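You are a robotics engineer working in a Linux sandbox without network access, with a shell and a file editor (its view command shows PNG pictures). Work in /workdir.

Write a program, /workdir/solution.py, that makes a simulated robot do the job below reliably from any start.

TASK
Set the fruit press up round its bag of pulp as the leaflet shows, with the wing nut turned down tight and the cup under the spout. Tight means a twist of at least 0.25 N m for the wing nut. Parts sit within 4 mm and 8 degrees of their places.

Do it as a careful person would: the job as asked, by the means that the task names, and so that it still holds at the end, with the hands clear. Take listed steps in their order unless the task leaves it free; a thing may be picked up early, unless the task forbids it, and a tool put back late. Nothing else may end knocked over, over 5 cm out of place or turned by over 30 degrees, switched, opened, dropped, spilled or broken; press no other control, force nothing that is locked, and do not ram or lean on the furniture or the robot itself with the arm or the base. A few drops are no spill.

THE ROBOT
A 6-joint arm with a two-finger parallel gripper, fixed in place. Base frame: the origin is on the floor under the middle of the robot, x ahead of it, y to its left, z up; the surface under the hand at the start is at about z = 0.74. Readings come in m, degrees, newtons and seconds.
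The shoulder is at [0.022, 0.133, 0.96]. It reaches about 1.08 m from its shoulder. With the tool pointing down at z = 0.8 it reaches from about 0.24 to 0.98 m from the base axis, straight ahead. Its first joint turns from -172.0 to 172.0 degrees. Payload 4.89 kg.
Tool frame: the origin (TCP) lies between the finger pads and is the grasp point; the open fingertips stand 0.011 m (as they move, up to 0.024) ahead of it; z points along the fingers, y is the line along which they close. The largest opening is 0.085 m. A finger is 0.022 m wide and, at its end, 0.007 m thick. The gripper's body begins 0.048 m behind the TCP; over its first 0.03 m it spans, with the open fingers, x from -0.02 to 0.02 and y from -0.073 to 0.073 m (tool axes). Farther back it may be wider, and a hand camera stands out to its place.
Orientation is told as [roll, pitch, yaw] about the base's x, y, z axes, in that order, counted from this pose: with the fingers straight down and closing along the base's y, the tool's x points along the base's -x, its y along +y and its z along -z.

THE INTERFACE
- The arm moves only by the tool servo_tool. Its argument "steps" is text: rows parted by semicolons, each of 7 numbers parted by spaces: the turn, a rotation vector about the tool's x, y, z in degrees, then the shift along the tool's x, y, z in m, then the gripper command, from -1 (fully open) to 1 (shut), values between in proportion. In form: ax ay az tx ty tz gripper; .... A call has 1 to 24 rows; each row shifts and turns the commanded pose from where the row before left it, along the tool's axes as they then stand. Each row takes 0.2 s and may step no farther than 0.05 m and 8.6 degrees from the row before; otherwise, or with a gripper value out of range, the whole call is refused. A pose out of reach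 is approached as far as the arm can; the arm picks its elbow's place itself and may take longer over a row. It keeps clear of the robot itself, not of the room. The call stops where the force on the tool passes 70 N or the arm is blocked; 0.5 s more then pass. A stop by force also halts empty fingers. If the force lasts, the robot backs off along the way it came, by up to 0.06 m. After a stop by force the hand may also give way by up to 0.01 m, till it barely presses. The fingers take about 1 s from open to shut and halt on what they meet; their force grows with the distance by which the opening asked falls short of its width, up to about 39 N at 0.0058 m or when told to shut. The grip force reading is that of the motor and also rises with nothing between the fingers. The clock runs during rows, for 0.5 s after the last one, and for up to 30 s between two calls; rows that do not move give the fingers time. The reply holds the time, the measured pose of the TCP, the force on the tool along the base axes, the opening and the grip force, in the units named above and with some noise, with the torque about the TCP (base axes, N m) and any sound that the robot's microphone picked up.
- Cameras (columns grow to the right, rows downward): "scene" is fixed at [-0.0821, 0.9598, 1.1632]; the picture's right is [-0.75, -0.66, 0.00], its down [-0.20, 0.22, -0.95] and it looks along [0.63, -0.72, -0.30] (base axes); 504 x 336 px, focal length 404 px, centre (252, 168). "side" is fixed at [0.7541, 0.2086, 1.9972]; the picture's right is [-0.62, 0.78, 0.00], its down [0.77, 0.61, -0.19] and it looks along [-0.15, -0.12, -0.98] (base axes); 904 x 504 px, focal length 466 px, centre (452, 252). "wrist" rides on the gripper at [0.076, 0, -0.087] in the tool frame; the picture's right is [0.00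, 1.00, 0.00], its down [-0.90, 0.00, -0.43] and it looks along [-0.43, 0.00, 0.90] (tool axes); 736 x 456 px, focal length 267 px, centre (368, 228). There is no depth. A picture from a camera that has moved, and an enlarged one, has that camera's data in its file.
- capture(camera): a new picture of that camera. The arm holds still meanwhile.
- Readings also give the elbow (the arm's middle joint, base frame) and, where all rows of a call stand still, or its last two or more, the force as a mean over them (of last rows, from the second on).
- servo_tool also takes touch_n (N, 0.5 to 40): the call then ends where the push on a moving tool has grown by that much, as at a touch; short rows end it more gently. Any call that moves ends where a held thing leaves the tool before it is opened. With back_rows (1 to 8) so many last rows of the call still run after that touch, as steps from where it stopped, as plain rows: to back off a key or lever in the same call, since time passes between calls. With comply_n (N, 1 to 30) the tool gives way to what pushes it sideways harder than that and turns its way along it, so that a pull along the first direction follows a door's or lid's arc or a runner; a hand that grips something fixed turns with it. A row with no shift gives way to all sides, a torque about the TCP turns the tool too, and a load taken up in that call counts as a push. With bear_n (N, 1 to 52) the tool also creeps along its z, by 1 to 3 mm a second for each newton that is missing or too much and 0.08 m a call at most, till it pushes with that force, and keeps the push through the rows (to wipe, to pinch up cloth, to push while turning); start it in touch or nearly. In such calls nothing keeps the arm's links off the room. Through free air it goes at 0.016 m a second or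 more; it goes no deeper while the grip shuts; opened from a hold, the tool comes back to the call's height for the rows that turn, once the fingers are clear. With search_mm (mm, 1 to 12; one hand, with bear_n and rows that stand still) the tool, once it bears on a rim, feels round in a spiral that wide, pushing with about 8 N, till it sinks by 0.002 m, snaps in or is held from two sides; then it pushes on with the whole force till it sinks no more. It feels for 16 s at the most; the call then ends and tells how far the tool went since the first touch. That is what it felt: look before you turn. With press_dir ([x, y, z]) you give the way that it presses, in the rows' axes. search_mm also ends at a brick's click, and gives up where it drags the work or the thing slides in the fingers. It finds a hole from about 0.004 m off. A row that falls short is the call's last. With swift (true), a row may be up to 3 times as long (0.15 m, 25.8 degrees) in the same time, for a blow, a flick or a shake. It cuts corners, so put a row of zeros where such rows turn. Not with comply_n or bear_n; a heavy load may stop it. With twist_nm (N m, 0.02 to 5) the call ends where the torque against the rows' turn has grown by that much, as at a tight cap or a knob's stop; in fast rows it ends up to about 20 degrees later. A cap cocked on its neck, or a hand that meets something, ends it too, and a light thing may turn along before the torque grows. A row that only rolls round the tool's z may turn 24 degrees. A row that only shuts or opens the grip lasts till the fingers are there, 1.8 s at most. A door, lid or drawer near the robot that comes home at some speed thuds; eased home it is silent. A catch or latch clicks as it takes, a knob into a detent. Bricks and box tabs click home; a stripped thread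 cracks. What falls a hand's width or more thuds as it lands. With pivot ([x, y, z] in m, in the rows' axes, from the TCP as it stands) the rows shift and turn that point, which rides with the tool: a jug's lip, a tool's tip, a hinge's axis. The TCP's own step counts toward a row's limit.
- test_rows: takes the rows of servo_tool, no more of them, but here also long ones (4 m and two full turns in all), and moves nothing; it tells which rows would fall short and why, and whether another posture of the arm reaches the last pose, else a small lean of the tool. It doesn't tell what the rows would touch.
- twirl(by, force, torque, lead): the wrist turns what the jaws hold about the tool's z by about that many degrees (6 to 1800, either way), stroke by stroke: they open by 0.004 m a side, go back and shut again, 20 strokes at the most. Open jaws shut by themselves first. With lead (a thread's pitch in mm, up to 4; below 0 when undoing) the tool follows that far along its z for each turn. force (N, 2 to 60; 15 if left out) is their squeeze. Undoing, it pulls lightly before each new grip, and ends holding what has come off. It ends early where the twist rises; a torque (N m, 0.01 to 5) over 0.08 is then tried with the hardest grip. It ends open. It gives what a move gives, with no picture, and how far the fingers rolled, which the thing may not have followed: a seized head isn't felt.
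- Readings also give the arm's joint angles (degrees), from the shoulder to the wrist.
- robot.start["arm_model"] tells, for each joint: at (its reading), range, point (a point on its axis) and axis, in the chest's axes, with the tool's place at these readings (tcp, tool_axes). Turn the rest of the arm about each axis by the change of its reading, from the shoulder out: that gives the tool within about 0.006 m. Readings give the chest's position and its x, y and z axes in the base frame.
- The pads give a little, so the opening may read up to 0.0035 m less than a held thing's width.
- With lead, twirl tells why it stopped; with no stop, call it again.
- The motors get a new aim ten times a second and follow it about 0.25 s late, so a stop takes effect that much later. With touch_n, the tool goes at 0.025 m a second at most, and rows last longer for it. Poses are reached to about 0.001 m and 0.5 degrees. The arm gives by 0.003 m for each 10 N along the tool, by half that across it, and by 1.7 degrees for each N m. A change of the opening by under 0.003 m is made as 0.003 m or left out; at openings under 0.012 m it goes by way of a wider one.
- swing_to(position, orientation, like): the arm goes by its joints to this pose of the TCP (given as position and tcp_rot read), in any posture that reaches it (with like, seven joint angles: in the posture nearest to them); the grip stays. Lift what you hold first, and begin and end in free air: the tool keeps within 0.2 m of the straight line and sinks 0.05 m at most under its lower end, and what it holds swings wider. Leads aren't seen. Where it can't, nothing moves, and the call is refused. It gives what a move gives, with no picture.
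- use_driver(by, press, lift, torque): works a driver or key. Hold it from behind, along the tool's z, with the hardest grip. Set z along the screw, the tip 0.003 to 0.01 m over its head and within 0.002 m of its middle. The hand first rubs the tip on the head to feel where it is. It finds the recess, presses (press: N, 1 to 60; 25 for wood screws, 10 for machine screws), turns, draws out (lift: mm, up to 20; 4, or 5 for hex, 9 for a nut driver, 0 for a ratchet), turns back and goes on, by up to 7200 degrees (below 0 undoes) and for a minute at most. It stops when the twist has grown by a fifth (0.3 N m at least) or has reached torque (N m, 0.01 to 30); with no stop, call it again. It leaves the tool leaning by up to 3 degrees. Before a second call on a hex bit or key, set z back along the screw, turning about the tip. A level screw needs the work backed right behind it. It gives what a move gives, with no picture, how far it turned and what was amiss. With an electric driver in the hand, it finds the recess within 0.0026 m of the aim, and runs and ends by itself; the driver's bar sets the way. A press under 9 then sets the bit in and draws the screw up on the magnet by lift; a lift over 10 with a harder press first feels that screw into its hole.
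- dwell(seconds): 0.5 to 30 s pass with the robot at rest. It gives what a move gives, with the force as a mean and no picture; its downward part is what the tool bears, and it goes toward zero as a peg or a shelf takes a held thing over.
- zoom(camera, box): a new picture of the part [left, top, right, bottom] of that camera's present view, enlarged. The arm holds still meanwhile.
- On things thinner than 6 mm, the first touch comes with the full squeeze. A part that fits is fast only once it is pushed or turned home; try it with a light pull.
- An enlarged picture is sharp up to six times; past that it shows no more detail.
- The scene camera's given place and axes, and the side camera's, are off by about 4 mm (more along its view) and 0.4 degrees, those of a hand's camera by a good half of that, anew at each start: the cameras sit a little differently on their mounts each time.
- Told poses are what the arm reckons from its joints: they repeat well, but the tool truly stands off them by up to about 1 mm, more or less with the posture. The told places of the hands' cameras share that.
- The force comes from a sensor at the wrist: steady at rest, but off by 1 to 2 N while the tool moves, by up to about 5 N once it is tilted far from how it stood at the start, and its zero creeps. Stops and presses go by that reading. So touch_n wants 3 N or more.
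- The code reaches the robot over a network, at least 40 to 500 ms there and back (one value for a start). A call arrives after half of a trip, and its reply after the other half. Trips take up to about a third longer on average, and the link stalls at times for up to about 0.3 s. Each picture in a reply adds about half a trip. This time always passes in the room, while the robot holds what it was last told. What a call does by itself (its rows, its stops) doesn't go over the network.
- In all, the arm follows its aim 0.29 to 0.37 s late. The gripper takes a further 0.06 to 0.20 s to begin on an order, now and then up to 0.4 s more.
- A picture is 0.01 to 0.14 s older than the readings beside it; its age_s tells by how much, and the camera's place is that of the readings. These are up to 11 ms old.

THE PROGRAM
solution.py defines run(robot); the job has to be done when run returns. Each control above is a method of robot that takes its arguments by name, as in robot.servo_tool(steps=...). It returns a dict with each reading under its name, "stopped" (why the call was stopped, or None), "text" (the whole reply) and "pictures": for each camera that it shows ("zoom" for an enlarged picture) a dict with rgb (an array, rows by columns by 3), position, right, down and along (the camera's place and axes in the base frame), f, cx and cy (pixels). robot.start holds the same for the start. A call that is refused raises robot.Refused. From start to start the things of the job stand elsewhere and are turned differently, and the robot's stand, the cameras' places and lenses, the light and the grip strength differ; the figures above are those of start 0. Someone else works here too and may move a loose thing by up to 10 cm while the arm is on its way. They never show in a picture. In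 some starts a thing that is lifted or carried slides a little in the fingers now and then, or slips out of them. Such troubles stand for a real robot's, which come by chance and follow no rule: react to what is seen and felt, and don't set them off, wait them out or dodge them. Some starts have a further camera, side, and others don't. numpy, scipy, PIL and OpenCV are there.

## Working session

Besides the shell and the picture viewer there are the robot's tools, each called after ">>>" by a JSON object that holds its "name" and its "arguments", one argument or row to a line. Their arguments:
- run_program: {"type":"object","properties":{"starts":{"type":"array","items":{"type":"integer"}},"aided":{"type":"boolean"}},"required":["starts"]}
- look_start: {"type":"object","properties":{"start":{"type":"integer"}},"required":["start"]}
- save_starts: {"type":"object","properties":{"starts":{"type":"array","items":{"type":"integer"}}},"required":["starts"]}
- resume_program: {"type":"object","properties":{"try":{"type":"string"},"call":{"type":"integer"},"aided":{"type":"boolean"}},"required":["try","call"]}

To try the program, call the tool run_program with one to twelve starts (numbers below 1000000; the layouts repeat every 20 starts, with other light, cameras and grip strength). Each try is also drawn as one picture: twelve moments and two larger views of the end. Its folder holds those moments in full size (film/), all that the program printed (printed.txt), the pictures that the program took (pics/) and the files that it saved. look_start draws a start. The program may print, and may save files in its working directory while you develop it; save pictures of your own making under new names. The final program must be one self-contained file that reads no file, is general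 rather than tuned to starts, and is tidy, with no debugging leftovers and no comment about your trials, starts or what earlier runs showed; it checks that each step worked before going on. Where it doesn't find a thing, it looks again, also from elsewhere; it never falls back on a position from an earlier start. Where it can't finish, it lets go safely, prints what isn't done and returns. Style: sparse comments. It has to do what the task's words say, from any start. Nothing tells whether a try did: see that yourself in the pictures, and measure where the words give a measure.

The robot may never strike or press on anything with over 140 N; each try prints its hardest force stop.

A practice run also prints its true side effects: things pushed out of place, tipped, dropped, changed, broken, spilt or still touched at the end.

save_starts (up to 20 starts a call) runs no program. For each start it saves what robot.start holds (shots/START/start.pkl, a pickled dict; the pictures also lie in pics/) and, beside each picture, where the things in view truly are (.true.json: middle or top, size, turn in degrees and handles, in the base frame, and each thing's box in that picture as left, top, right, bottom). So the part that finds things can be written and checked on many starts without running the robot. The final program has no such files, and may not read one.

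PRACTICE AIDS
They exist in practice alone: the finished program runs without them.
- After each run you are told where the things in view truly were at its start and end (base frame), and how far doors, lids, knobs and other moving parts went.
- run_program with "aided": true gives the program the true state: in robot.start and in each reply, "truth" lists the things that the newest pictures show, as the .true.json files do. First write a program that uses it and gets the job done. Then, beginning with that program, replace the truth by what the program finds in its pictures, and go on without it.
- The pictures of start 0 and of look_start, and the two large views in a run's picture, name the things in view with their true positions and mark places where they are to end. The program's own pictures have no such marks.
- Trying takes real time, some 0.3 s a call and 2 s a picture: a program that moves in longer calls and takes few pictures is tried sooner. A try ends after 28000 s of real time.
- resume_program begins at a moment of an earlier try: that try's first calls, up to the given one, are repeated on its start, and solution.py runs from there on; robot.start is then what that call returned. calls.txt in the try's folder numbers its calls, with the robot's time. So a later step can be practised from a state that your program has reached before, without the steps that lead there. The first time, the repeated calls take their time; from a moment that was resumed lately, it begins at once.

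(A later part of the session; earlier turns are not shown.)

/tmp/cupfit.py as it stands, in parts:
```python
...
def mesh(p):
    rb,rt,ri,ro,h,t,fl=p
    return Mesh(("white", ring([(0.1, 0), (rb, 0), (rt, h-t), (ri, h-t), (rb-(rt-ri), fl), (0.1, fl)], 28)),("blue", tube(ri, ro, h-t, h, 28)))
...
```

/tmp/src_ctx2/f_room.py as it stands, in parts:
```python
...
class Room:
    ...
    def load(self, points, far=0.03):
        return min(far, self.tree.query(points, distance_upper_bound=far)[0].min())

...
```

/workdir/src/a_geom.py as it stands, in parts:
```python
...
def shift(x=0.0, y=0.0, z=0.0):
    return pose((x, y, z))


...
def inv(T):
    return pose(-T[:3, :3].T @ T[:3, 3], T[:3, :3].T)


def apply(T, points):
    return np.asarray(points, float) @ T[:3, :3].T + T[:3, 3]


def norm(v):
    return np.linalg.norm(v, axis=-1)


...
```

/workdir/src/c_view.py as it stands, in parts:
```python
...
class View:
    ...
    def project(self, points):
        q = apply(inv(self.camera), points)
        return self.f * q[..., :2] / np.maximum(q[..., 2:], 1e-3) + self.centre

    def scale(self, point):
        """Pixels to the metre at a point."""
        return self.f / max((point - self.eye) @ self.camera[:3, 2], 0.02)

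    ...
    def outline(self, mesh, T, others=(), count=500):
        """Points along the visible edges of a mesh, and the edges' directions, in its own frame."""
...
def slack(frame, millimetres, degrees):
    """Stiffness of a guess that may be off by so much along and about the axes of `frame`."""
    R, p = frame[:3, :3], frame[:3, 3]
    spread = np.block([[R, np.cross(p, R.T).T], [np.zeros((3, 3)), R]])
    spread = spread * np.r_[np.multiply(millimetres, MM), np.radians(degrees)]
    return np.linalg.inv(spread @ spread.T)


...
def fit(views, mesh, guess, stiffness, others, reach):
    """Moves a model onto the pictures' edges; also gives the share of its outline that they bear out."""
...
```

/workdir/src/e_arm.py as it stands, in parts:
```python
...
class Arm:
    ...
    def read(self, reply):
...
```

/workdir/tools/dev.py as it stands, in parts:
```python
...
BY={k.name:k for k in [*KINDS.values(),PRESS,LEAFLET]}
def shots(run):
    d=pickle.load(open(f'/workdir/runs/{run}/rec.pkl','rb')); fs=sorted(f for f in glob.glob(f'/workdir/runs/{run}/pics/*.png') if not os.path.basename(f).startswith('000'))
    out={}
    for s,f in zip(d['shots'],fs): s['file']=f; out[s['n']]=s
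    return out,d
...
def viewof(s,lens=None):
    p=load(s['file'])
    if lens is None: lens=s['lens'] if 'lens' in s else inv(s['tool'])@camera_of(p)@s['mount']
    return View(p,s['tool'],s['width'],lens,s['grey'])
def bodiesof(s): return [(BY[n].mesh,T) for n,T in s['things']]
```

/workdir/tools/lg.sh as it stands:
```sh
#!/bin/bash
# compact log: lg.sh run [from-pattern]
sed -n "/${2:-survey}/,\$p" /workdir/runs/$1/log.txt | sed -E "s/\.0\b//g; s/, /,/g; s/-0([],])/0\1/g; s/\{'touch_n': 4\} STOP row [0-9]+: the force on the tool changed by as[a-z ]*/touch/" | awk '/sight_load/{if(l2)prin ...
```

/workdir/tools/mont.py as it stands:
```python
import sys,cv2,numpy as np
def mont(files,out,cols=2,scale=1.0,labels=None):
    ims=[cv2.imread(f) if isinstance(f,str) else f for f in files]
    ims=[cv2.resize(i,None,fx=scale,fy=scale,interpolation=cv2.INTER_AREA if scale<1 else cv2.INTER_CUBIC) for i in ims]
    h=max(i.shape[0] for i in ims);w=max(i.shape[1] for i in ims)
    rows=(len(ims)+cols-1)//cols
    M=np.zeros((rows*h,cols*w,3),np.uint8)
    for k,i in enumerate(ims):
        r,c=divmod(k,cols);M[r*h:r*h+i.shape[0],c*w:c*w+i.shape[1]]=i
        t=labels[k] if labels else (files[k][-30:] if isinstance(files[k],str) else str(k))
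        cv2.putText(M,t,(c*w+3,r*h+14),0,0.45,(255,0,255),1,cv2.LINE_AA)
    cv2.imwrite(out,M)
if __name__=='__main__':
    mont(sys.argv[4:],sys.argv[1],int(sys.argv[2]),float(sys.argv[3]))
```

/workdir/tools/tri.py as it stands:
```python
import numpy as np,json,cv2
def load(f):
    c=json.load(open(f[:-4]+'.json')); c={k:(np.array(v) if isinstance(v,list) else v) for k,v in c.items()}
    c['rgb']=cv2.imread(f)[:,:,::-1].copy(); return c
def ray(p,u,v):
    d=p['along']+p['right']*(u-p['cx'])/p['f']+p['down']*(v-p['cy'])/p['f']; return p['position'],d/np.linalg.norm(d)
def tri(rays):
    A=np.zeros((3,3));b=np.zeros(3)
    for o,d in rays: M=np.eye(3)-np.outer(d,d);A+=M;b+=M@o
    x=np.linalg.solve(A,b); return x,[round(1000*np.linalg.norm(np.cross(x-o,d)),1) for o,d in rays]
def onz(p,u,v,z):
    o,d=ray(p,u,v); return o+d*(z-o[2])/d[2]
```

>>> {"name": "run_program", "arguments": {
  "starts": [1,17,6,7,8,10,11,14,16,19],
  "aided": true
}}

```text
start 1: the program ran to its end; ended at 1185 s after 458 calls; force stops 0; side effects: none; picture: runs/015_start1/film.png
truly, at the start (base frame, m): basket half middle [0.711, 0.294, 0.784], turned 66.0 degrees; locking pin middle [0.457, -0.206, 0.769], turned -95.0 degrees; half moon plate middle [0.639, -0.204, 0.753], turned -101.0 degrees; basket half middle [0.561, 0.269, 0.784], turned -92.0 degrees; locking pin middle [0.461, -0.163, 0.769], turned -95.0 degrees; half moon plate middle [0.545, -0.18, 0.753], turned -86.0 degrees; press block middle [0.413, -0.395, 0.75], turned -76.0 degrees; press block middle [0.557, -0.335, 0.75], turned -176.0 degrees; press block middle [0.504, -0.409, 0.75], turned 117.0 degrees; press block middle [0.702, -0.341, 0.75], turned 70.0 degrees; pressure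 disc middle [0.6, 0.463, 0.749], turned 94.0 degrees; thrust washer middle [0.687, -0.451, 0.744], turned 173.0 degrees; enamel cup middle [0.622, 0.577, 0.761], turned 98.0 degrees; wing nut middle [0.41, 0.316, 0.753], turned 66.0 degrees
truly, at the end (base frame, m): basket half middle [0.591, 0.05, 0.85], turned 90.0 degrees; locking pin middle [0.63, -0.033, 0.886], turned -92.0 degrees; half moon plate middle [0.599, 0.051, 0.873], turned 91.0 degrees; basket half middle [0.669, 0.05, 0.85], turned -90.0 degrees; locking pin middle [0.63, 0.133, 0.886], turned 89.0 degrees; half moon plate middle [0.662, 0.05, 0.873], turned -91.0 degrees; press block middle [0.606, 0.051, 0.916], turned 89.0 degrees; press block middle [0.63, 0.075, 0.896], turned 179.0 degrees; press block middle [0.655, 0.049, 0.916], turned -91.0 degrees; press block middle [0.63, 0.024, 0.896], turned -180.0 degrees; pressure disc middle [0.631, 0.05, 0.935], turned 51.0 degrees; thrust washer middle [0.629, 0.05, 0.948], turned -153.0 degrees; enamel cup middle [0.48, 0.05, 0.771], turned 54.0 degrees; wing nut middle [0.63, 0.05, 0.966], turned -57.0 degrees; pin holder middle [0.459, -0.184, 0.752], turned -95.0 degrees
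troubles: 0

start 17: the program ran to its end; ended at 1098 s after 463 calls; force stops 0; side effects: none; picture: runs/015_start17/film.png
truly, at the start (base frame, m): basket half middle [0.709, 0.287, 0.784], turned -130.0 degrees; locking pin middle [0.477, -0.184, 0.769], turned -88.0 degrees; half moon plate middle [0.693, -0.154, 0.753], turned 98.0 degrees; basket half middle [0.537, 0.325, 0.784], turned -94.0 degrees; locking pin middle [0.476, -0.14, 0.769], turned -88.0 degrees; half moon plate middle [0.584, -0.149, 0.753], turned -79.0 degrees; press block middle [0.461, -0.428, 0.75], turned -72.0 degrees; press block middle [0.74, -0.294, 0.75], turned -75.0 degrees; press block middle [0.53, -0.302, 0.75], turned -63.0 degrees; press block middle [0.729, -0.394, 0.75], turned -168.0 degrees; pressure disc middle [0.698, 0.515, 0.749], turned 154.0 degrees; thrust washer middle [0.551, -0.442, 0.744], turned 54.0 degrees; enamel cup middle [0.554, 0.504, 0.761], turned -57.0 degrees; wing nut middle [0.438, 0.217, 0.753], turned 96.0 degrees; pin holder middle [0.477, -0.162, 0.752], turned -88.0 degrees
truly, at the end (base frame, m): basket half middle [0.669, 0.05, 0.85], turned -90.0 degrees; locking pin middle [0.63, -0.033, 0.886], turned -92.0 degrees; half moon plate middle [0.597, 0.05, 0.873], turned 90.0 degrees; basket half middle [0.59, 0.051, 0.85], turned 90.0 degrees; locking pin middle [0.629, 0.134, 0.886], turned 87.0 degrees; half moon plate middle [0.662, 0.05, 0.873], turned -89.0 degrees; press block middle [0.606, 0.05, 0.916], turned 91.0 degrees; press block middle [0.631, 0.075, 0.896], turned 0.0 degrees; press block middle [0.632, 0.025, 0.896], turned 0.0 degrees; press block middle [0.655, 0.051, 0.916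], turned -89.0 degrees; pressure disc middle [0.63, 0.05, 0.935], turned 121.0 degrees; thrust washer middle [0.631, 0.05, 0.948], turned 100.0 degrees; enamel cup middle [0.48, 0.05, 0.771], turned -102.0 degrees; wing nut middle [0.63, 0.05, 0.966], turned -89.0 degrees; pin holder middle [0.477, -0.162, 0.752], turned -88.0 degrees
troubles: 1

start 6: the program ran to its end; ended at 203 s after 94 calls; force stops 0; side effects: none; picture: runs/015_start6/film.png
truly, at the start (base frame, m): basket half middle [0.677, 0.28, 0.784], turned 8.0 degrees; locking pin middle [0.454, -0.157, 0.769], turned -87.0 degrees; half moon plate middle [0.661, -0.2, 0.753], turned -80.0 degrees; basket half middle [0.521, 0.242, 0.784], turned 92.0 degrees; locking pin middle [0.451, -0.113, 0.769], turned -87.0 degrees; half moon plate middle [0.553, -0.173, 0.753], turned -89.0 degrees; press block middle [0.441, -0.257, 0.75], turned -22.0 degrees; press block middle [0.474, -0.389, 0.75], turned 97.0 degrees; press block middle [0.552, -0.336, 0.75], turned -25.0 degrees; press block middle [0.671, -0.398, 0.75], turned 173.0 degrees; pressure disc middle [0.619, 0.442, 0.749], turned -1.0 degrees; thrust washer middle [0.557, -0.417, 0.744], turned -99.0 degrees; enamel cup middle [0.486, 0.504, 0.761], turned -135.0 degrees; wing nut middle [0.434, 0.296, 0.753], turned -80.0 degrees
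truly, at the end (base frame, m): basket half middle [0.669, 0.05, 0.85], turned -90.0 degrees; locking pin middle [0.454, -0.157, 0.769], turned -87.0 degrees; half moon plate middle [0.661, -0.2, 0.753], turned -80.0 degrees; basket half middle [0.409, 0.201, 0.776], turned 32.0 degrees; locking pin middle [0.451, -0.113, 0.769], turned -87.0 degrees; half moon plate middle [0.553, -0.173, 0.753], turned -89.0 degrees; press block middle [0.441, -0.257, 0.75], turned -22.0 degrees; press block middle [0.474, -0.389, 0.75], turned 97.0 degrees; press block middle [0.552, -0.336, 0.75], turned -25.0 degrees; press block middle [0.671, -0.398, 0.75], turned 173.0 degrees; pressure disc middle [0.619, 0.442, 0.749], turned -1.0 degrees; thrust washer middle [0.557, -0.417, 0.744], turned -99.0 degrees; enamel cup middle [0.48, 0.05, 0.771], turned 180.0 degrees; wing nut middle [0.44, 0.299, 0.753], turned -81.0 degrees; pin holder middle [0.452, -0.135, 0.752], turned -87.0 degrees; leaflet middle [0.912, -0.25, 0.873], turned -79.0 degrees
EXC ame} is found that can be gripped")
<run_path>.Trouble: no basket half is found that can be gripped

troubles: 2

start 7: the program ran to its end; ended at 1082 s after 457 calls; force stops 0; side effects: none; picture: runs/015_start7/film.png
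truly, at the start (base frame, m): basket half middle [0.733, 0.543, 0.784], turned 89.0 degrees; locking pin middle [0.504, -0.064, 0.769], turned -97.0 degrees; half moon plate middle [0.693, -0.081, 0.753], turned -87.0 degrees; basket half middle [0.606, 0.396, 0.784], turned -87.0 degrees; locking pin middle [0.509, -0.02, 0.769], turned -97.0 degrees; half moon plate middle [0.608, -0.075, 0.753], turned -93.0 degrees; press block middle [0.491, -0.367, 0.75], turned 16.0 degrees; press block middle [0.588, -0.205, 0.75], turned 175.0 degrees; press block middle [0.733, -0.221, 0.75], turned -77.0 degrees; press block middle [0.791, -0.041, 0.75], turned 99.0 degrees; pressure disc middle [0.731, 0.332, 0.749], turned 49.0 degrees; thrust washer middle [0.533, -0.15, 0.744], turned 88.0 degrees; enamel cup middle [0.572, 0.577, 0.761], turned -156.0 degrees; wing nut middle [0.488, 0.375, 0.753], turned -80.0 degrees
truly, at the end (base frame, m): basket half middle [0.641, 0.15, 0.85], turned 90.0 degrees; locking pin middle [0.68, 0.065, 0.886], turned -94.0 degrees; half moon plate middle [0.712, 0.149, 0.873], turned -90.0 degrees; basket half middle [0.718, 0.149, 0.85], turned -90.0 degrees; locking pin middle [0.679, 0.232, 0.886], turned -94.0 degrees; half moon plate middle [0.648, 0.15, 0.873], turned 90.0 degrees; press block middle [0.655, 0.149, 0.916], turned 90.0 degrees; press block middle [0.68, 0.125, 0.896], turned -180.0 degrees; press block middle [0.703, 0.149, 0.916], turned 90.0 degrees; press block middle [0.68, 0.175, 0.896], turned 180.0 degrees; pressure disc middle [0.68, 0.151, 0.935], turned 36.0 degrees; thrust washer middle [0.68, 0.15, 0.948], turned 121.0 degrees; enamel cup middle [0.53, 0.15, 0.771], turned 174.0 degrees;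 wing nut middle [0.68, 0.15, 0.966], turned 136.0 degrees; pin holder middle [0.507, -0.042, 0.752], turned -97.0 degrees
troubles: 0

start 8: the program ran to its end; ended at 306 s after 123 calls; force stops 0; side effects: none; picture: runs/015_start8/film.png
truly, at the start (base frame, m): basket half middle [0.82, 0.345, 0.784], turned -95.0 degrees; locking pin middle [0.545, -0.105, 0.769], turned -90.0 degrees; half moon plate middle [0.783, -0.124, 0.753], turned -105.0 degrees; basket half middle [0.694, 0.347, 0.784], turned -111.0 degrees; locking pin middle [0.545, -0.061, 0.769], turned -90.0 degrees; half moon plate middle [0.651, -0.168, 0.753], turned 7.0 degrees; press block middle [0.558, -0.353, 0.75], turned -11.0 degrees; press block middle [0.758, -0.327, 0.75], turned 138.0 degrees; press block middle [0.668, -0.291, 0.75], turned -62.0 degrees; press block middle [0.675, -0.065, 0.75], turned 170.0 degrees; pressure disc middle [0.807, 0.508, 0.749], turned -85.0 degrees; thrust washer middle [0.554, -0.277, 0.744], turned 133.0 degrees; enamel cup middle [0.586, 0.532, 0.761], turned 18.0 degrees; wing nut middle [0.579, 0.338, 0.753], turned 85.0 degrees
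truly, at the end (base frame, m): basket half middle [0.692, 0.101, 0.85], turned 90.0 degrees; locking pin middle [0.731, 0.185, 0.886], turned 90.0 degrees; half moon plate middle [0.783, -0.124, 0.753], turned -105.0 degrees; basket half middle [0.77, 0.101, 0.85], turned -90.0 degrees; locking pin middle [0.598, -0.025, 0.748], turned -50.0 degrees; half moon plate middle [0.651, -0.168, 0.753], turned 7.0 degrees; press block middle [0.558, -0.353, 0.75], turned -11.0 degrees; press block middle [0.758, -0.327, 0.75], turned 138.0 degrees; press block middle [0.668, -0.291, 0.75], turned -62.0 degrees; press block middle [0.675, -0.065, 0.75], turned 170.0 degrees; pressure disc middle [0.807, 0.508, 0.749], turned -85.0 degrees; thrust washer middle [0.554, -0.277, 0.744], turned 133.0 degrees; enamel cup middle [0.581, 0.1, 0.771], turned -11.0 degrees; wing nut middle [0.579, 0.338, 0.753], turned 85.0 degrees; pin holder middle [0.545, -0.083, 0.752], turned -90.0 degrees
EXC ame} is found that can be gripped")
<run_path>.Trouble: no locking pin is found that can be gripped

troubles: 2

start 10: the program ran to its end; ended at 693 s after 416 calls; force stops 0; side effects: none; picture: runs/015_start10/film.png
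truly, at the start (base frame, m): basket half middle [0.894, 0.212, 0.784], turned 93.0 degrees; locking pin middle [0.517, -0.147, 0.769], turned -93.0 degrees; half moon plate middle [0.734, -0.15, 0.753], turned -90.0 degrees; basket half middle [0.67, 0.316, 0.784], turned 89.0 degrees; locking pin middle [0.519, -0.103, 0.769], turned -93.0 degrees; half moon plate middle [0.611, -0.137, 0.753], turned -89.0 degrees; press block middle [0.588, -0.434, 0.75], turned 49.0 degrees; press block middle [0.709, -0.297, 0.75], turned -65.0 degrees; press block middle [0.611, -0.317, 0.75], turned 102.0 degrees; press block middle [0.712, -0.422, 0.75], turned 157.0 degrees; pressure disc middle [0.769, 0.433, 0.749], turned 63.0 degrees; thrust washer middle [0.545, -0.284, 0.744], turned -157.0 degrees; enamel cup middle [0.588, 0.558, 0.761], turned 35.0 degrees; wing nut middle [0.506, 0.322, 0.753], turned 180.0 degrees; pin holder middle [0.518, -0.125, 0.752], turned -93.0 degrees
truly, at the end (base frame, m): basket half middle [0.718, 0.052, 0.85], turned -91.0 degrees; locking pin middle [0.681, 0.135, 0.886], turned 96.0 degrees; half moon plate middle [0.734, -0.15, 0.753], turned -90.0 degrees; basket half middle [0.642, 0.052, 0.85], turned 89.0 degrees; locking pin middle [0.5, 0.459, 0.743], turned 32.0 degrees; half moon plate middle [0.611, -0.137, 0.753], turned -89.0 degrees; press block middle [0.588, -0.434, 0.75], turned 49.0 degrees; press block middle [0.709, -0.297, 0.75], turned -65.0 degrees; press block middle [0.611, -0.317, 0.75], turned 102.0 degrees; press block middle [0.712, -0.422, 0.75], turned 157.0 degrees; pressure disc middle [0.769, 0.433, 0.749], turned 63.0 degrees; thrust washer middle [0.545, -0.284, 0.744], turned -157.0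 degrees; enamel cup middle [0.53, 0.05, 0.771], turned -9.0 degrees; wing nut middle [0.506, 0.322, 0.753], turned 180.0 degrees
EXC tep.name} doesn't get into its place")
<run_path>.Trouble: the right pin doesn't get into its place

troubles: 18

start 11: the program ran to its end; ended at 1156 s after 463 calls; force stops 0; side effects: none; picture: runs/015_start11/film.png
truly, at the start (base frame, m): basket half middle [0.874, 0.198, 0.784], turned -78.0 degrees; locking pin middle [0.562, -0.155, 0.769], turned -99.0 degrees; half moon plate middle [0.797, -0.178, 0.753], turned 50.0 degrees; basket half middle [0.743, 0.324, 0.784], turned -98.0 degrees; locking pin middle [0.569, -0.111, 0.769], turned -99.0 degrees; half moon plate middle [0.649, -0.184, 0.753], turned -87.0 degrees; press block middle [0.785, -0.458, 0.75], turned 147.0 degrees; press block middle [0.549, -0.231, 0.75], turned -180.0 degrees; press block middle [0.651, -0.337, 0.75], turned 97.0 degrees; press block middle [0.816, -0.314, 0.75], turned -85.0 degrees; pressure disc middle [0.601, 0.576, 0.749], turned 172.0 degrees; thrust washer middle [0.513, -0.037, 0.744], turned 17.0 degrees; enamel cup middle [0.633, 0.377, 0.761], turned 11.0 degrees; wing nut middle [0.543, 0.258, 0.753], turned -97.0 degrees
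truly, at the end (base frame, m): basket half middle [0.768, 0.049, 0.85], turned -89.0 degrees; locking pin middle [0.73, -0.034, 0.886], turned -92.0 degrees; half moon plate middle [0.761, 0.049, 0.873], turned -90.0 degrees; basket half middle [0.691, 0.049, 0.85], turned 90.0 degrees; locking pin middle [0.729, 0.132, 0.886], turned 87.0 degrees; half moon plate middle [0.698, 0.051, 0.873], turned 90.0 degrees; press block middle [0.705, 0.05, 0.916], turned -90.0 degrees; press block middle [0.73, 0.076, 0.896], turned 179.0 degrees; press block middle [0.754, 0.05, 0.916], turned -91.0 degrees; press block middle [0.729, 0.025, 0.896], turned 180.0 degrees; pressure disc middle [0.73, 0.051, 0.935], turned 123.0 degrees; thrust washer middle [0.729, 0.051, 0.948], turned 13.0 degrees; enamel cup middle [0.58, 0.05, 0.771], turned -23.0 degrees; wing nut middle [0.73, 0.05, 0.966], turned 111.0 degrees; pin holder middle [0.565, -0.133, 0.752], turned -99.0 degrees
troubles: 0

start 14: the program ran to its end; ended at 1064 s after 462 calls; force stops 0; side effects: none; picture: runs/015_start14/film.png
truly, at the start (base frame, m): basket half middle [0.876, 0.401, 0.784], turned 173.0 degrees; locking pin middle [0.546, -0.114, 0.769], turned -81.0 degrees; half moon plate middle [0.767, -0.123, 0.753], turned -167.0 degrees; basket half middle [0.716, 0.366, 0.784], turned 93.0 degrees; locking pin middle [0.538, -0.07, 0.769], turned -81.0 degrees; half moon plate middle [0.648, -0.143, 0.753], turned -92.0 degrees; press block middle [0.556, -0.205, 0.75], turned 123.0 degrees; press block middle [0.676, -0.394, 0.75], turned -59.0 degrees; press block middle [0.809, -0.347, 0.75], turned 92.0 degrees; press block middle [0.617, -0.283, 0.75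], turned -9.0 degrees; pressure disc middle [0.545, 0.629, 0.749], turned -102.0 degrees; thrust washer middle [0.815, -0.218, 0.744], turned 50.0 degrees; enamel cup middle [0.758, 0.572, 0.761], turned 140.0 degrees; wing nut middle [0.854, 0.305, 0.753], turned -7.0 degrees; pin holder middle [0.542, -0.092, 0.752], turned -81.0 degrees
truly, at the end (base frame, m): basket half middle [0.69, 0.1, 0.85], turned 90.0 degrees; locking pin middle [0.728, 0.015, 0.886], turned 89.0 degrees; half moon plate middle [0.762, 0.1, 0.873], turned -90.0 degrees; basket half middle [0.768, 0.099, 0.85], turned -90.0 degrees; locking pin middle [0.729, 0.182, 0.886], turned 89.0 degrees; half moon plate middle [0.697, 0.099, 0.873], turned 90.0 degrees; press block middle [0.73, 0.125, 0.896], turned 178.0 degrees; press block middle [0.705, 0.1, 0.916], turned 89.0 degrees; press block middle [0.754, 0.099, 0.916], turned 89.0 degrees; press block middle [0.731, 0.076, 0.896], turned -1.0 degrees; pressure disc middle [0.73, 0.1, 0.935], turned -133.0 degrees; thrust washer middle [0.729, 0.099, 0.948], turned 71.0 degrees; enamel cup middle [0.58, 0.1, 0.771], turned -87.0 degrees; wing nut middle [0.73, 0.1, 0.966], turned -60.0 degrees; pin holder middle [0.542, -0.092, 0.752], turned -81.0 degrees
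troubles: 1

start 16: the program ran to its end; ended at 1143 s after 491 calls; force stops 0; side effects: none; picture: runs/015_start16/film.png
truly, at the start (base frame, m): basket half middle [0.81, 0.106, 0.784], turned 145.0 degrees; locking pin middle [0.499, -0.349, 0.769], turned -99.0 degrees; half moon plate middle [0.781, -0.364, 0.753], turned -38.0 degrees; basket half middle [0.644, 0.082, 0.784], turned -98.0 degrees; locking pin middle [0.505, -0.306, 0.769], turned -99.0 degrees; half moon plate middle [0.63, -0.361, 0.753], turned 99.0 degrees; press block middle [0.568, -0.542, 0.75], turned -2.0 degrees; press block middle [0.824, -0.512, 0.75], turned 91.0 degrees; press block middle [0.508, -0.624, 0.75], turned 13.0 degrees; press block middle [0.711, -0.529, 0.75], turned 51.0 degrees; pressure disc middle [0.686, 0.349, 0.749], turned 171.0 degrees; thrust washer middle [0.554, -0.455, 0.744], turned -6.0 degrees; enamel cup middle [0.625, 0.253, 0.761], turned 142.0 degrees; wing nut middle [0.5, 0.028, 0.753], turned 50.0 degrees; pin holder middle [0.502, -0.327, 0.752], turned -99.0 degrees
truly, at the end (base frame, m): basket half middle [0.641, -0.149, 0.85], turned 90.0 degrees; locking pin middle [0.681, -0.232, 0.886], turned -91.0 degrees; half moon plate middle [0.712, -0.15, 0.873], turned -90.0 degrees; basket half middle [0.719, -0.149, 0.85], turned -90.0 degrees; locking pin middle [0.68, -0.065, 0.886], turned -92.0 degrees; half moon plate middle [0.649, -0.15, 0.873], turned 90.0 degrees; press block middle [0.705, -0.15, 0.916], turned -90.0 degrees; press block middle [0.679, -0.174, 0.896], turned -1.0 degrees; press block middle [0.656, -0.148, 0.916], turned -90.0 degrees; press block middle [0.68, -0.125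, 0.896], turned -1.0 degrees; pressure disc middle [0.681, -0.15, 0.935], turned 119.0 degrees; thrust washer middle [0.679, -0.15, 0.948], turned 22.0 degrees; enamel cup middle [0.531, -0.15, 0.771], turned 109.0 degrees; wing nut middle [0.68, -0.15, 0.966], turned -58.0 degrees; pin holder middle [0.502, -0.327, 0.752], turned -99.0 degrees
troubles: 3

start 19: the program ran to its end; ended at 1014 s after 469 calls; force stops 0; side effects: none; picture: runs/015_start19/film.png
truly, at the start (base frame, m): basket half middle [0.75, 0.262, 0.784], turned -114.0 degrees; locking pin middle [0.516, -0.146, 0.769], turned -101.0 degrees; half moon plate middle [0.775, -0.095, 0.753], turned -21.0 degrees; basket half middle [0.615, 0.29, 0.784], turned -90.0 degrees; locking pin middle [0.524, -0.103, 0.769], turned -101.0 degrees; half moon plate middle [0.609, -0.241, 0.753], turned 100.0 degrees; press block middle [0.486, -0.396, 0.75], turned 115.0 degrees; press block middle [0.724, -0.254, 0.75], turned 157.0 degrees; press block middle [0.818, -0.326, 0.75], turned 95.0 degrees; press block middle [0.73, -0.408, 0.75], turned 51.0 degrees; pressure disc middle [0.557, 0.563, 0.749], turned 88.0 degrees; thrust washer middle [0.51, -0.258, 0.744], turned -104.0 degrees; enamel cup middle [0.547, 0.431, 0.761], turned 6.0 degrees; wing nut middle [0.521, 0.244, 0.753], turned -80.0 degrees
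truly, at the end (base frame, m): basket half middle [0.72, 0.049, 0.85], turned -90.0 degrees; locking pin middle [0.681, -0.034, 0.886], turned -93.0 degrees; half moon plate middle [0.712, 0.05, 0.873], turned -90.0 degrees; basket half middle [0.642, 0.05, 0.85], turned 90.0 degrees; locking pin middle [0.681, 0.132, 0.886], turned 86.0 degrees; half moon plate middle [0.649, 0.049, 0.873], turned 90.0 degrees; press block middle [0.656, 0.049, 0.916], turned -90.0 degrees; press block middle [0.679, 0.074, 0.896], turned -179.0 degrees; press block middle [0.68, 0.025, 0.896], turned 0.0 degrees; press block middle [0.705, 0.05, 0.916], turned 91.0 degrees; pressure disc middle [0.68, 0.049, 0.935], turned 44.0 degrees; thrust washer middle [0.679, 0.05, 0.948], turned -72.0 degrees; enamel cup middle [0.53, 0.05, 0.771], turned -42.0 degrees; wing nut middle [0.68, 0.05, 0.966], turned 138.0 degrees; pin holder middle [0.52, -0.125, 0.752], turned -101.0 degrees
troubles: 1
```

```bash
cd /workdir; python3 tools/slides.py 015_start{1,17,6,7,8,10,11,14,16,19} | cut -c1-150; for k in 17 6 8 10 14 16 19; do echo "--- $k"; grep -e '!' -e review runs/015_start$k/log.txt | cut -c1-150 | head -7; done
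```

```text
015_start1

015_start17
  95 basket half (gripped at 87, 20s ago) slid [-0.0, 2.0, -2.0] tilt 1 (-0)
  457 t1086 STOP stopped in row 3: the held thing left the tool; the commande held None since None z0.242 w0.0599
015_start6
  62 t138 STOP stopped in row 5: the held thing left the tool; the commande held basket half since 3.8 z0.241 w0.0
015_start7

015_start8
  99 t252 STOP stopped in row 21: the held thing left the tool; the command held locking pin since 7.5 z0.330 w0.0
  99 ['heard: thud']
  116 locking pin (gripped at 110, 17s ago) slid [-1.0, 1.0, 3.0] tilt 0 (+0)
015_start10
  82 basket half (gripped at 74, 16s ago) slid [-0.0, 1.0, 2.0] tilt 0 (-2)
  120 locking pin (gripped at 114, 16s ago) slid [0.0, 0.0, 6.0] tilt 0 (-0)
  279 locking pin (gripped at 273, 16s ago) slid [1.0, -1.0, 4.0] tilt 1 (+1)
015_start11
  183 press block (gripped at 177, 14s ago) slid [-0.0, -0.0, 2.0] tilt 4 (+4)
  185 press block (gripped at 177, 18s ago) slid [-1.0, -0.0, 2.0] tilt 1 (-2)
015_start14

015_start16
  81 basket half (gripped at 76, 14s ago) slid [0.0, 2.0, 1.0] tilt 4 (+4)
  83 basket half (gripped at 76, 18s ago) slid [1.0, 2.0, 2.0] tilt 1 (-2)
  137 t318 STOP stopped in row 5: the held thing left the tool; the commande held half moon plate since 4.2 z0.221 w0.0
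  241 t565 STOP stopped in row 13: the held thing left the tool; the command held press block since 5.6 z0.292 w0.0
  241 ['heard: thud']
  259 press block (gripped at 253, 13s ago) slid [-1.0, 0.0, 4.0] tilt 6 (+6)
  261 press block (gripped at 253, 17s ago) slid [-1.0, -0.0, 4.0] tilt 1 (-4)
015_start19
  94 basket half (gripped at 86, 17s ago) slid [-1.0, 2.0, -2.0] tilt 1 (-0)
--- 17
  ! 76 pick Trouble the basket half has moved
  81 review gone ['basket half'] new [('basket half', [602.0, 333.0, 784.0])] missing []
--- 6
  ! 62 move Trouble the arm stopped in row 5: the held thing left the tool; the commanded pose is now the measured one
  67 review gone ['wing nut'] new [('wing nut', [440.0, 299.0, 753.0])] missing ['basket half']
  70 review gone [] new [] missing ['basket half']
  74 review gone [] new [] missing ['basket half']
  ! 94 choose Trouble no basket half is found that can be gripped
--- 8
  ! 99 move Trouble the arm stopped in row 21: the held thing left the tool; the commanded pose is now the measured one
  104 review gone [] new [] missing []
  ! 123 choose Trouble no locking pin is found that can be gripped
--- 10
  ! 55 pick Trouble the basket half has moved
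  60 review gone ['basket half'] new [('basket half', [645.0, 410.0, 784.0])] missing []
  ! 63 pick Trouble the basket half has moved
  68 review gone ['basket half'] new [('basket half', [893.0, 212.0, 784.0])] missing []
  ! 161 seat Trouble the left pin doesn't go home
  ! 208 seat Trouble the spare place doesn't go home
  ! 253 seat Trouble the spare place doesn't go home
--- 14
  ! 56 pick Trouble the basket half has moved
  61 review gone ['basket half'] new [('basket half', [720.0, 432.0, 784.0])] missing []
--- 16
  ! 137 move Trouble the arm stopped in row 5: the held thing left the tool; the commanded pose is now the measured one
  142 review gone [] new [('half moon plate', [658.0, -418.0, 753.0])] missing []
  ! 146 pick Trouble the half moon plate has moved
  151 review gone ['half moon plate'] new [('half moon plate', [763.0, -339.0, 753.0])] missing []
  ! 241 move Trouble the arm stopped in row 13: the held thing left the tool; the commanded pose is now the measured one
  246 review gone [] new [('press block', [604.0, -498.0, 750.0])] missing []
--- 19
  ! 34 pick Trouble the cup has moved
  39 review gone ['cup'] new [('cup', [503.0, 479.0, 761.0])] missing []
```

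```bash
cd /workdir; cat tools/ov.py tools/crop.py; python3 - <<'E'
exec(open('/workdir/tools/dev.py').read())
ims=[]
for run,ns in [('015_start6',(67,70)),('015_start8',(104,)),('015_start10',(None,))]:
    S,d=shots(run)
    for n in ns:
        s=S[n] if n else list(S.values())[-1]; ims.append(cv2.resize(cv2.imread(s['file']),(736,456)))
cv2.imwrite('v/m.png',np.vstack([np.hstack(ims[:2]),np.hstack(ims[2:])]))
E
```

```text
# ov.py run scale cols n1 n2 ... : pictures at those calls with the models as then believed (n<0: plain)
exec(open('/workdir/tools/dev.py').read())
S,d=shots(sys.argv[1]); ims=[]; ns=[]
for n in map(int,sys.argv[4:]):
    k=max(k for k in S if k<=abs(n)); v=viewof(S[k]); ns.append(str(k)); ims.append(draw(v,bodiesof(S[k])) if n>0 else cv2.imread(S[k]['file']))
mont(ims,'/workdir/v/m.png',int(sys.argv[3]),float(sys.argv[2]),ns)
# crop.py kindname half_mm cols run:n[:idx] ... : close crops round a thing as then believed, plain and with outlines
exec(open('/workdir/tools/dev.py').read())
name,half,cols=sys.argv[1],float(sys.argv[2])/1000,int(sys.argv[3]); ims=[]; ns=[]; W=1280//cols
for a in sys.argv[4:]:
    run,n,*idx=a.split(':'); S,d=shots(run if '_' in run else sorted(glob.glob(f'/workdir/runs/*_start{run}'))[-1].split('/')[-1]); ks=sorted(S); k=max(k for k in ks if k<=int(n)); v=viewof(S[k]); B=bodiesof(S[k])
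    c=[i for i,(nm,T) in enumerate(S[k]['things']) if name in nm]
    i=c[int(idx[0])] if idx else min(c,key=lambda i:norm(B[i][1][:3,3]-S[k]['tool'][:3,3]))
    m=apply(B[i][1],B[i][0].middle); p=v.project(m); r=half*v.scale(m); s=W/(2*r)
    raw=cv2.imread(S[k]['file']); A=np.array([[s,0,W/2-s*p[0]],[0,s,W/2-s*p[1]]]); im=cv2.warpAffine(raw,A,(W,W),flags=cv2.INTER_CUBIC); im2=im.copy()
    pts,_,_=v.outline(*B[i],B[:i]+B[i+1:],count=900)
    for q in apply(np.eye(4),np.c_[v.project(apply(B[i][1],pts)),np.zeros(len(pts))])[:,:2]@A[:,:2].T+A[:,2]: cv2.circle(im2,(int(q[0]*16),int(q[1]*16)),14,(0,255,0),-1,cv2.LINE_AA,4)
    ims+=[im,im2]; ns+=[f'{run}:{k}','']
mont(ims,'/workdir/v/m.png',cols,1,ns)
```

View /workdir/v/m.png

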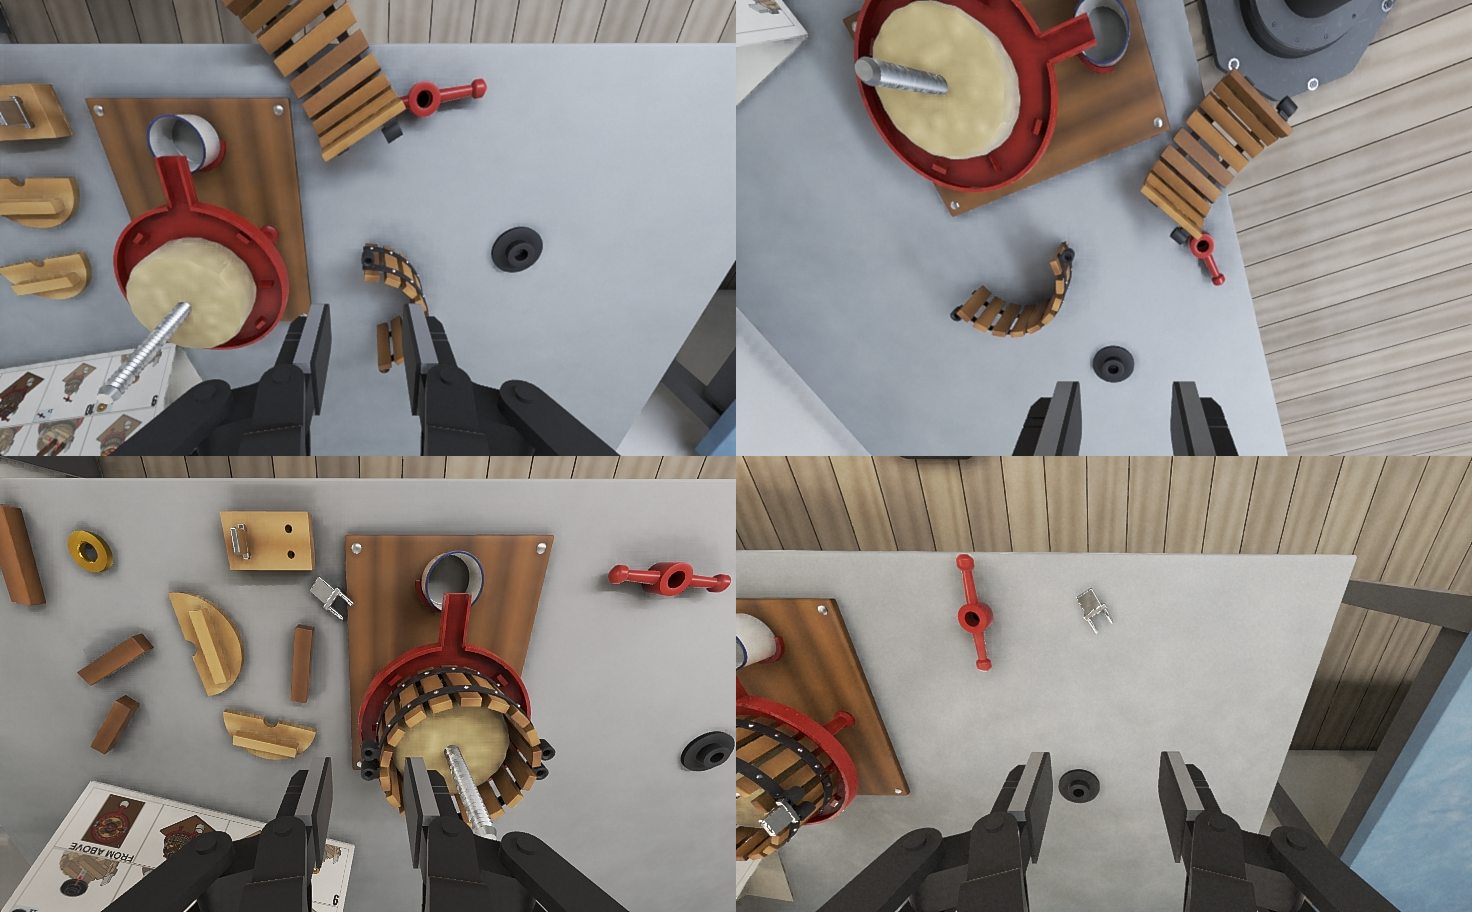

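```bash
cd /workdir; tools/lg.sh 015_start10 'left pin' 140 | head -14;  tools/lg.sh 015_start10 'left pin' 140 | sed -n '/^  2[0-9][0-9] /p' | sed -n '1,2p;14,32p'; grep -A8 -e '== 107' -e '== 10[4-9]' runs/015_start8/log.txt | cut -c1-140 | head -12; python3 tools/crop.py pin 45 6 10:117 10:120 10:122 10:279 8:116 7:112
```

```text
== 107 left pin
  107 plan w21.8 at[0,0,20] bite5 lean 0/0 0.0s
  112 recheck True [-0.3,0.4,0][0,0,0.1]
  122 L0.36[-0.7,0.6,0.1][0.2,0.2,0.2]T[0,-1,-6]tilt2 P[-0.3,-0.4,0.2][0,0,-2.3] low 5.6
  126 L0.43[-0.5,0.6,-0.2][-0.2,0.4,-0.2]T[1,-1,-6]tilt1 P[-0.3,-0.2,0][0,0,-1.8] low 5.9
  130 L0.37[-0.7,0.6,-0.2][-0.2,0.6,-0.1]T[1,0,-7]tilt1 P[-0.6,0,0.1][0,0,-1.8] low 6
  134 L0.38[-0.7,0.6,-0.2][-0.3,0.7,-0.3]T[1,-1,-7]tilt1 P[-2.4,-0.3,0.2][0,0,-1.3] low 5.7
  138 L0.31[-0.6,0.5,-0.3][-0.4,0.5,0.1]T[1,-1,-6]tilt1 P[-2,-0.5,0.1][0,0,-1.2] low 5.7
  142 L0.39[-0.5,0.7,-0.1][-0.4,0.1,-0.2]T[1,0,-6]tilt1 P[-1.9,0.6,0.3][0,0,-0.7] low 5.4
  146 L0.39[-0.5,0.7,-0.4][-0.7,1.1,-0.4]T[1,0,-7]tilt1 P[-2.7,-0.3,0][0,0,-1.7] low 6.1
  150 L0.33[-0.4,0.5,-0.4][-0.5,0.4,-0.5]T[1,0,-6]tilt2 P[-1.5,0.1,0][0,0,0.3] low 5.8
  154 L0.34[-0.6,0.4,-0.5][-0.4,1.3,0.2]T[1,0,-7]tilt1 P[-1.8,-0.9,-0.2][0,0,-2.4] low 6.2
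  158 L0.39[-0.8,0.6,-0.3][-0.5,1.1,0.4]T[1,0,-6]tilt1 P[-0.9,-0.6,0.2][0,0,-1.8] low 5.5
  ! 161 seat Trouble the left pin doesn't go home
  201 L0.32[-1.2,0.9,0.7][1.7,2,1.1]T[0,0,-5]tilt3 P[0,0,0][0,0,0] low 5.6
  205 L0.33[-1.3,0.8,0.6][1.8,2.9,1]T[0,-1,-5]tilt2 P[0,0,0][0,0,0] low 5.8
  266 review gone [] new [] missing []
  266 plan w21.8 at[0,0,20] bite5 lean 0/0 0.0s
  271 recheck True [0,-0.2,0][0,0,0]
  281 L0.55[0.6,0.1,0.3][-0.4,1.7,-0.8]T[0,1,-3]tilt1 P[-1.2,-1.5,0.2][0,0,-0.9] low 2.4
  286 misfit 3.8 1.2 0.79 at[-1.9,-86.9,146.9] T[1,0,-1]tilt0
  286 plan w21.8 at[0,0,20] bite5 lean 0/0 0.0s
  289 recheck False [0,0,0][0,0,0]
  294 review gone [] new [] missing []
  294 plan w21.8 at[0,0,20] bite5 lean 0/0 0.0s
  297 recheck False [0,0,0][0,0,0]
== 104 left pin
  104 plan w21.8 at[0.0, 0.0, 20.0] bite5.0 lean 0/0 0.0s
  108 recheck True [-0.4,-0.2,-0.0][-0.0,0.0,-0.1]
  111 pick w22.1 F[0.1, 0.2, -0.5]
  116 sight_load 0.56 [0.2,0.2,-0.2][0.3,0.5,0.3] T[1.0,1.0,-3.0]tilt0
  116 sight_place [0.0,0.1,-0.2][0.0,0.0,-0.7]
  118 sight_load 0.54 [-0.1,-0.1,0.2][0.5,0.8,0.4] T[-0.0,1.0,-2.0]tilt1
  118 sight_place [0.1,0.2,-0.2][0.0,0.0,-0.6]
  120 lower 1.9
```

View /workdir/v/m.png

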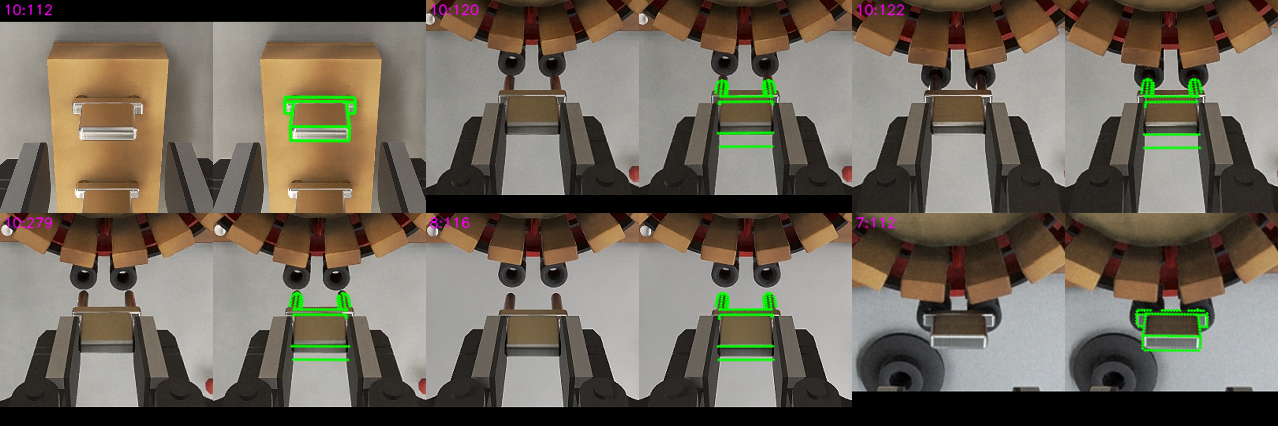

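```bash
cd /workdir; cat > tools/inhand_data.py <<'E'
exec(open('/workdir/tools/dev.py').read())
out=[]
for run in sorted(os.listdir('/workdir/runs')):
    if run[:3] not in sys.argv[1:] or run=='014_start1': continue
    S,d=shots(run)
    for n,s in S.items():
        if s['held'] is None: continue
        name,T=s['things'][s['held']]; k=BY[name]; tr=[x for x in d['calls'][n-1][2].get('truth') or [] if name in x['name']]
        if not tr: continue
        x=min(tr,key=lambda x:norm(x['centre']-apply(T,k.mesh.middle)))
        out.append(dict(run=run,n=n,s=s,name=name,centre=np.array(x['centre']),tilt=x['tilt']))
pickle.dump(out,open('/workdir/tools/inhand.pkl','wb')); print(len(out),Counter(o['name'] for o in out))
E
python3 tools/inhand_data.py 014 015
cat > /tmp/a.py <<'E'
exec(open('/workdir/tools/dev.py').read())
from scipy.optimize import minimize
D=[o for o in pickle.load(open('/workdir/tools/inhand.pkl','rb')) if o['name']=='locking pin' and o['run'] not in('015_start10','015_start8')][::4]
ims=[]
for o in D[:8]:
    s=o['s']; v=viewof(s); B=bodiesof(s); m,T=B.pop(s['held']); pads=s['tool']@shift(z=.018)
    T,sup=fit([v],m,T,slack(inv(T)@pads,(1.5,.6,1.5),(1,3,1.5)),B,.003)
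    c=apply(T,m.middle); p=v.project(c); r=.028*v.scale(c); W=320; k=W/(2*r); A=np.array([[k,0,W/2-k*p[0]],[0,k,W/2-k*p[1]]]); im=cv2.warpAffine(cv2.imread(s['file']),A,(W,W),flags=cv2.INTER_CUBIC)
    pts,_,rim=v.outline(m,T,B,count=100)
    for q,ri in zip(v.project(apply(T,pts))@A[:,:2].T+A[:,2],rim): cv2.circle(im,(int(q[0]*16),int(q[1]*16)),10,(0,255,0) if ri else (255,0,255),-1,cv2.LINE_AA,4)
    ims.append(im); print(round(sup,2),round(v.scale(c)/1000,1),end=' | ')
mont(ims,'/workdir/v/m.png',4,1,['']*8)
E
python3 /tmp/a.py
```

```text
412 Counter({'press block': 96, 'locking pin': 91, 'basket half': 58, 'half moon plate': 49, 'cup': 45, 'thrust washer': 25, 'pressure disc': 24, 'wing nut': 24})
0.96 3.0 | 0.44 3.0 | 0.49 2.8 | 0.93 2.6 | 0.69 2.8 | 0.92 2.6 | 0.78 2.9 | 0.89 2.8 | 
```

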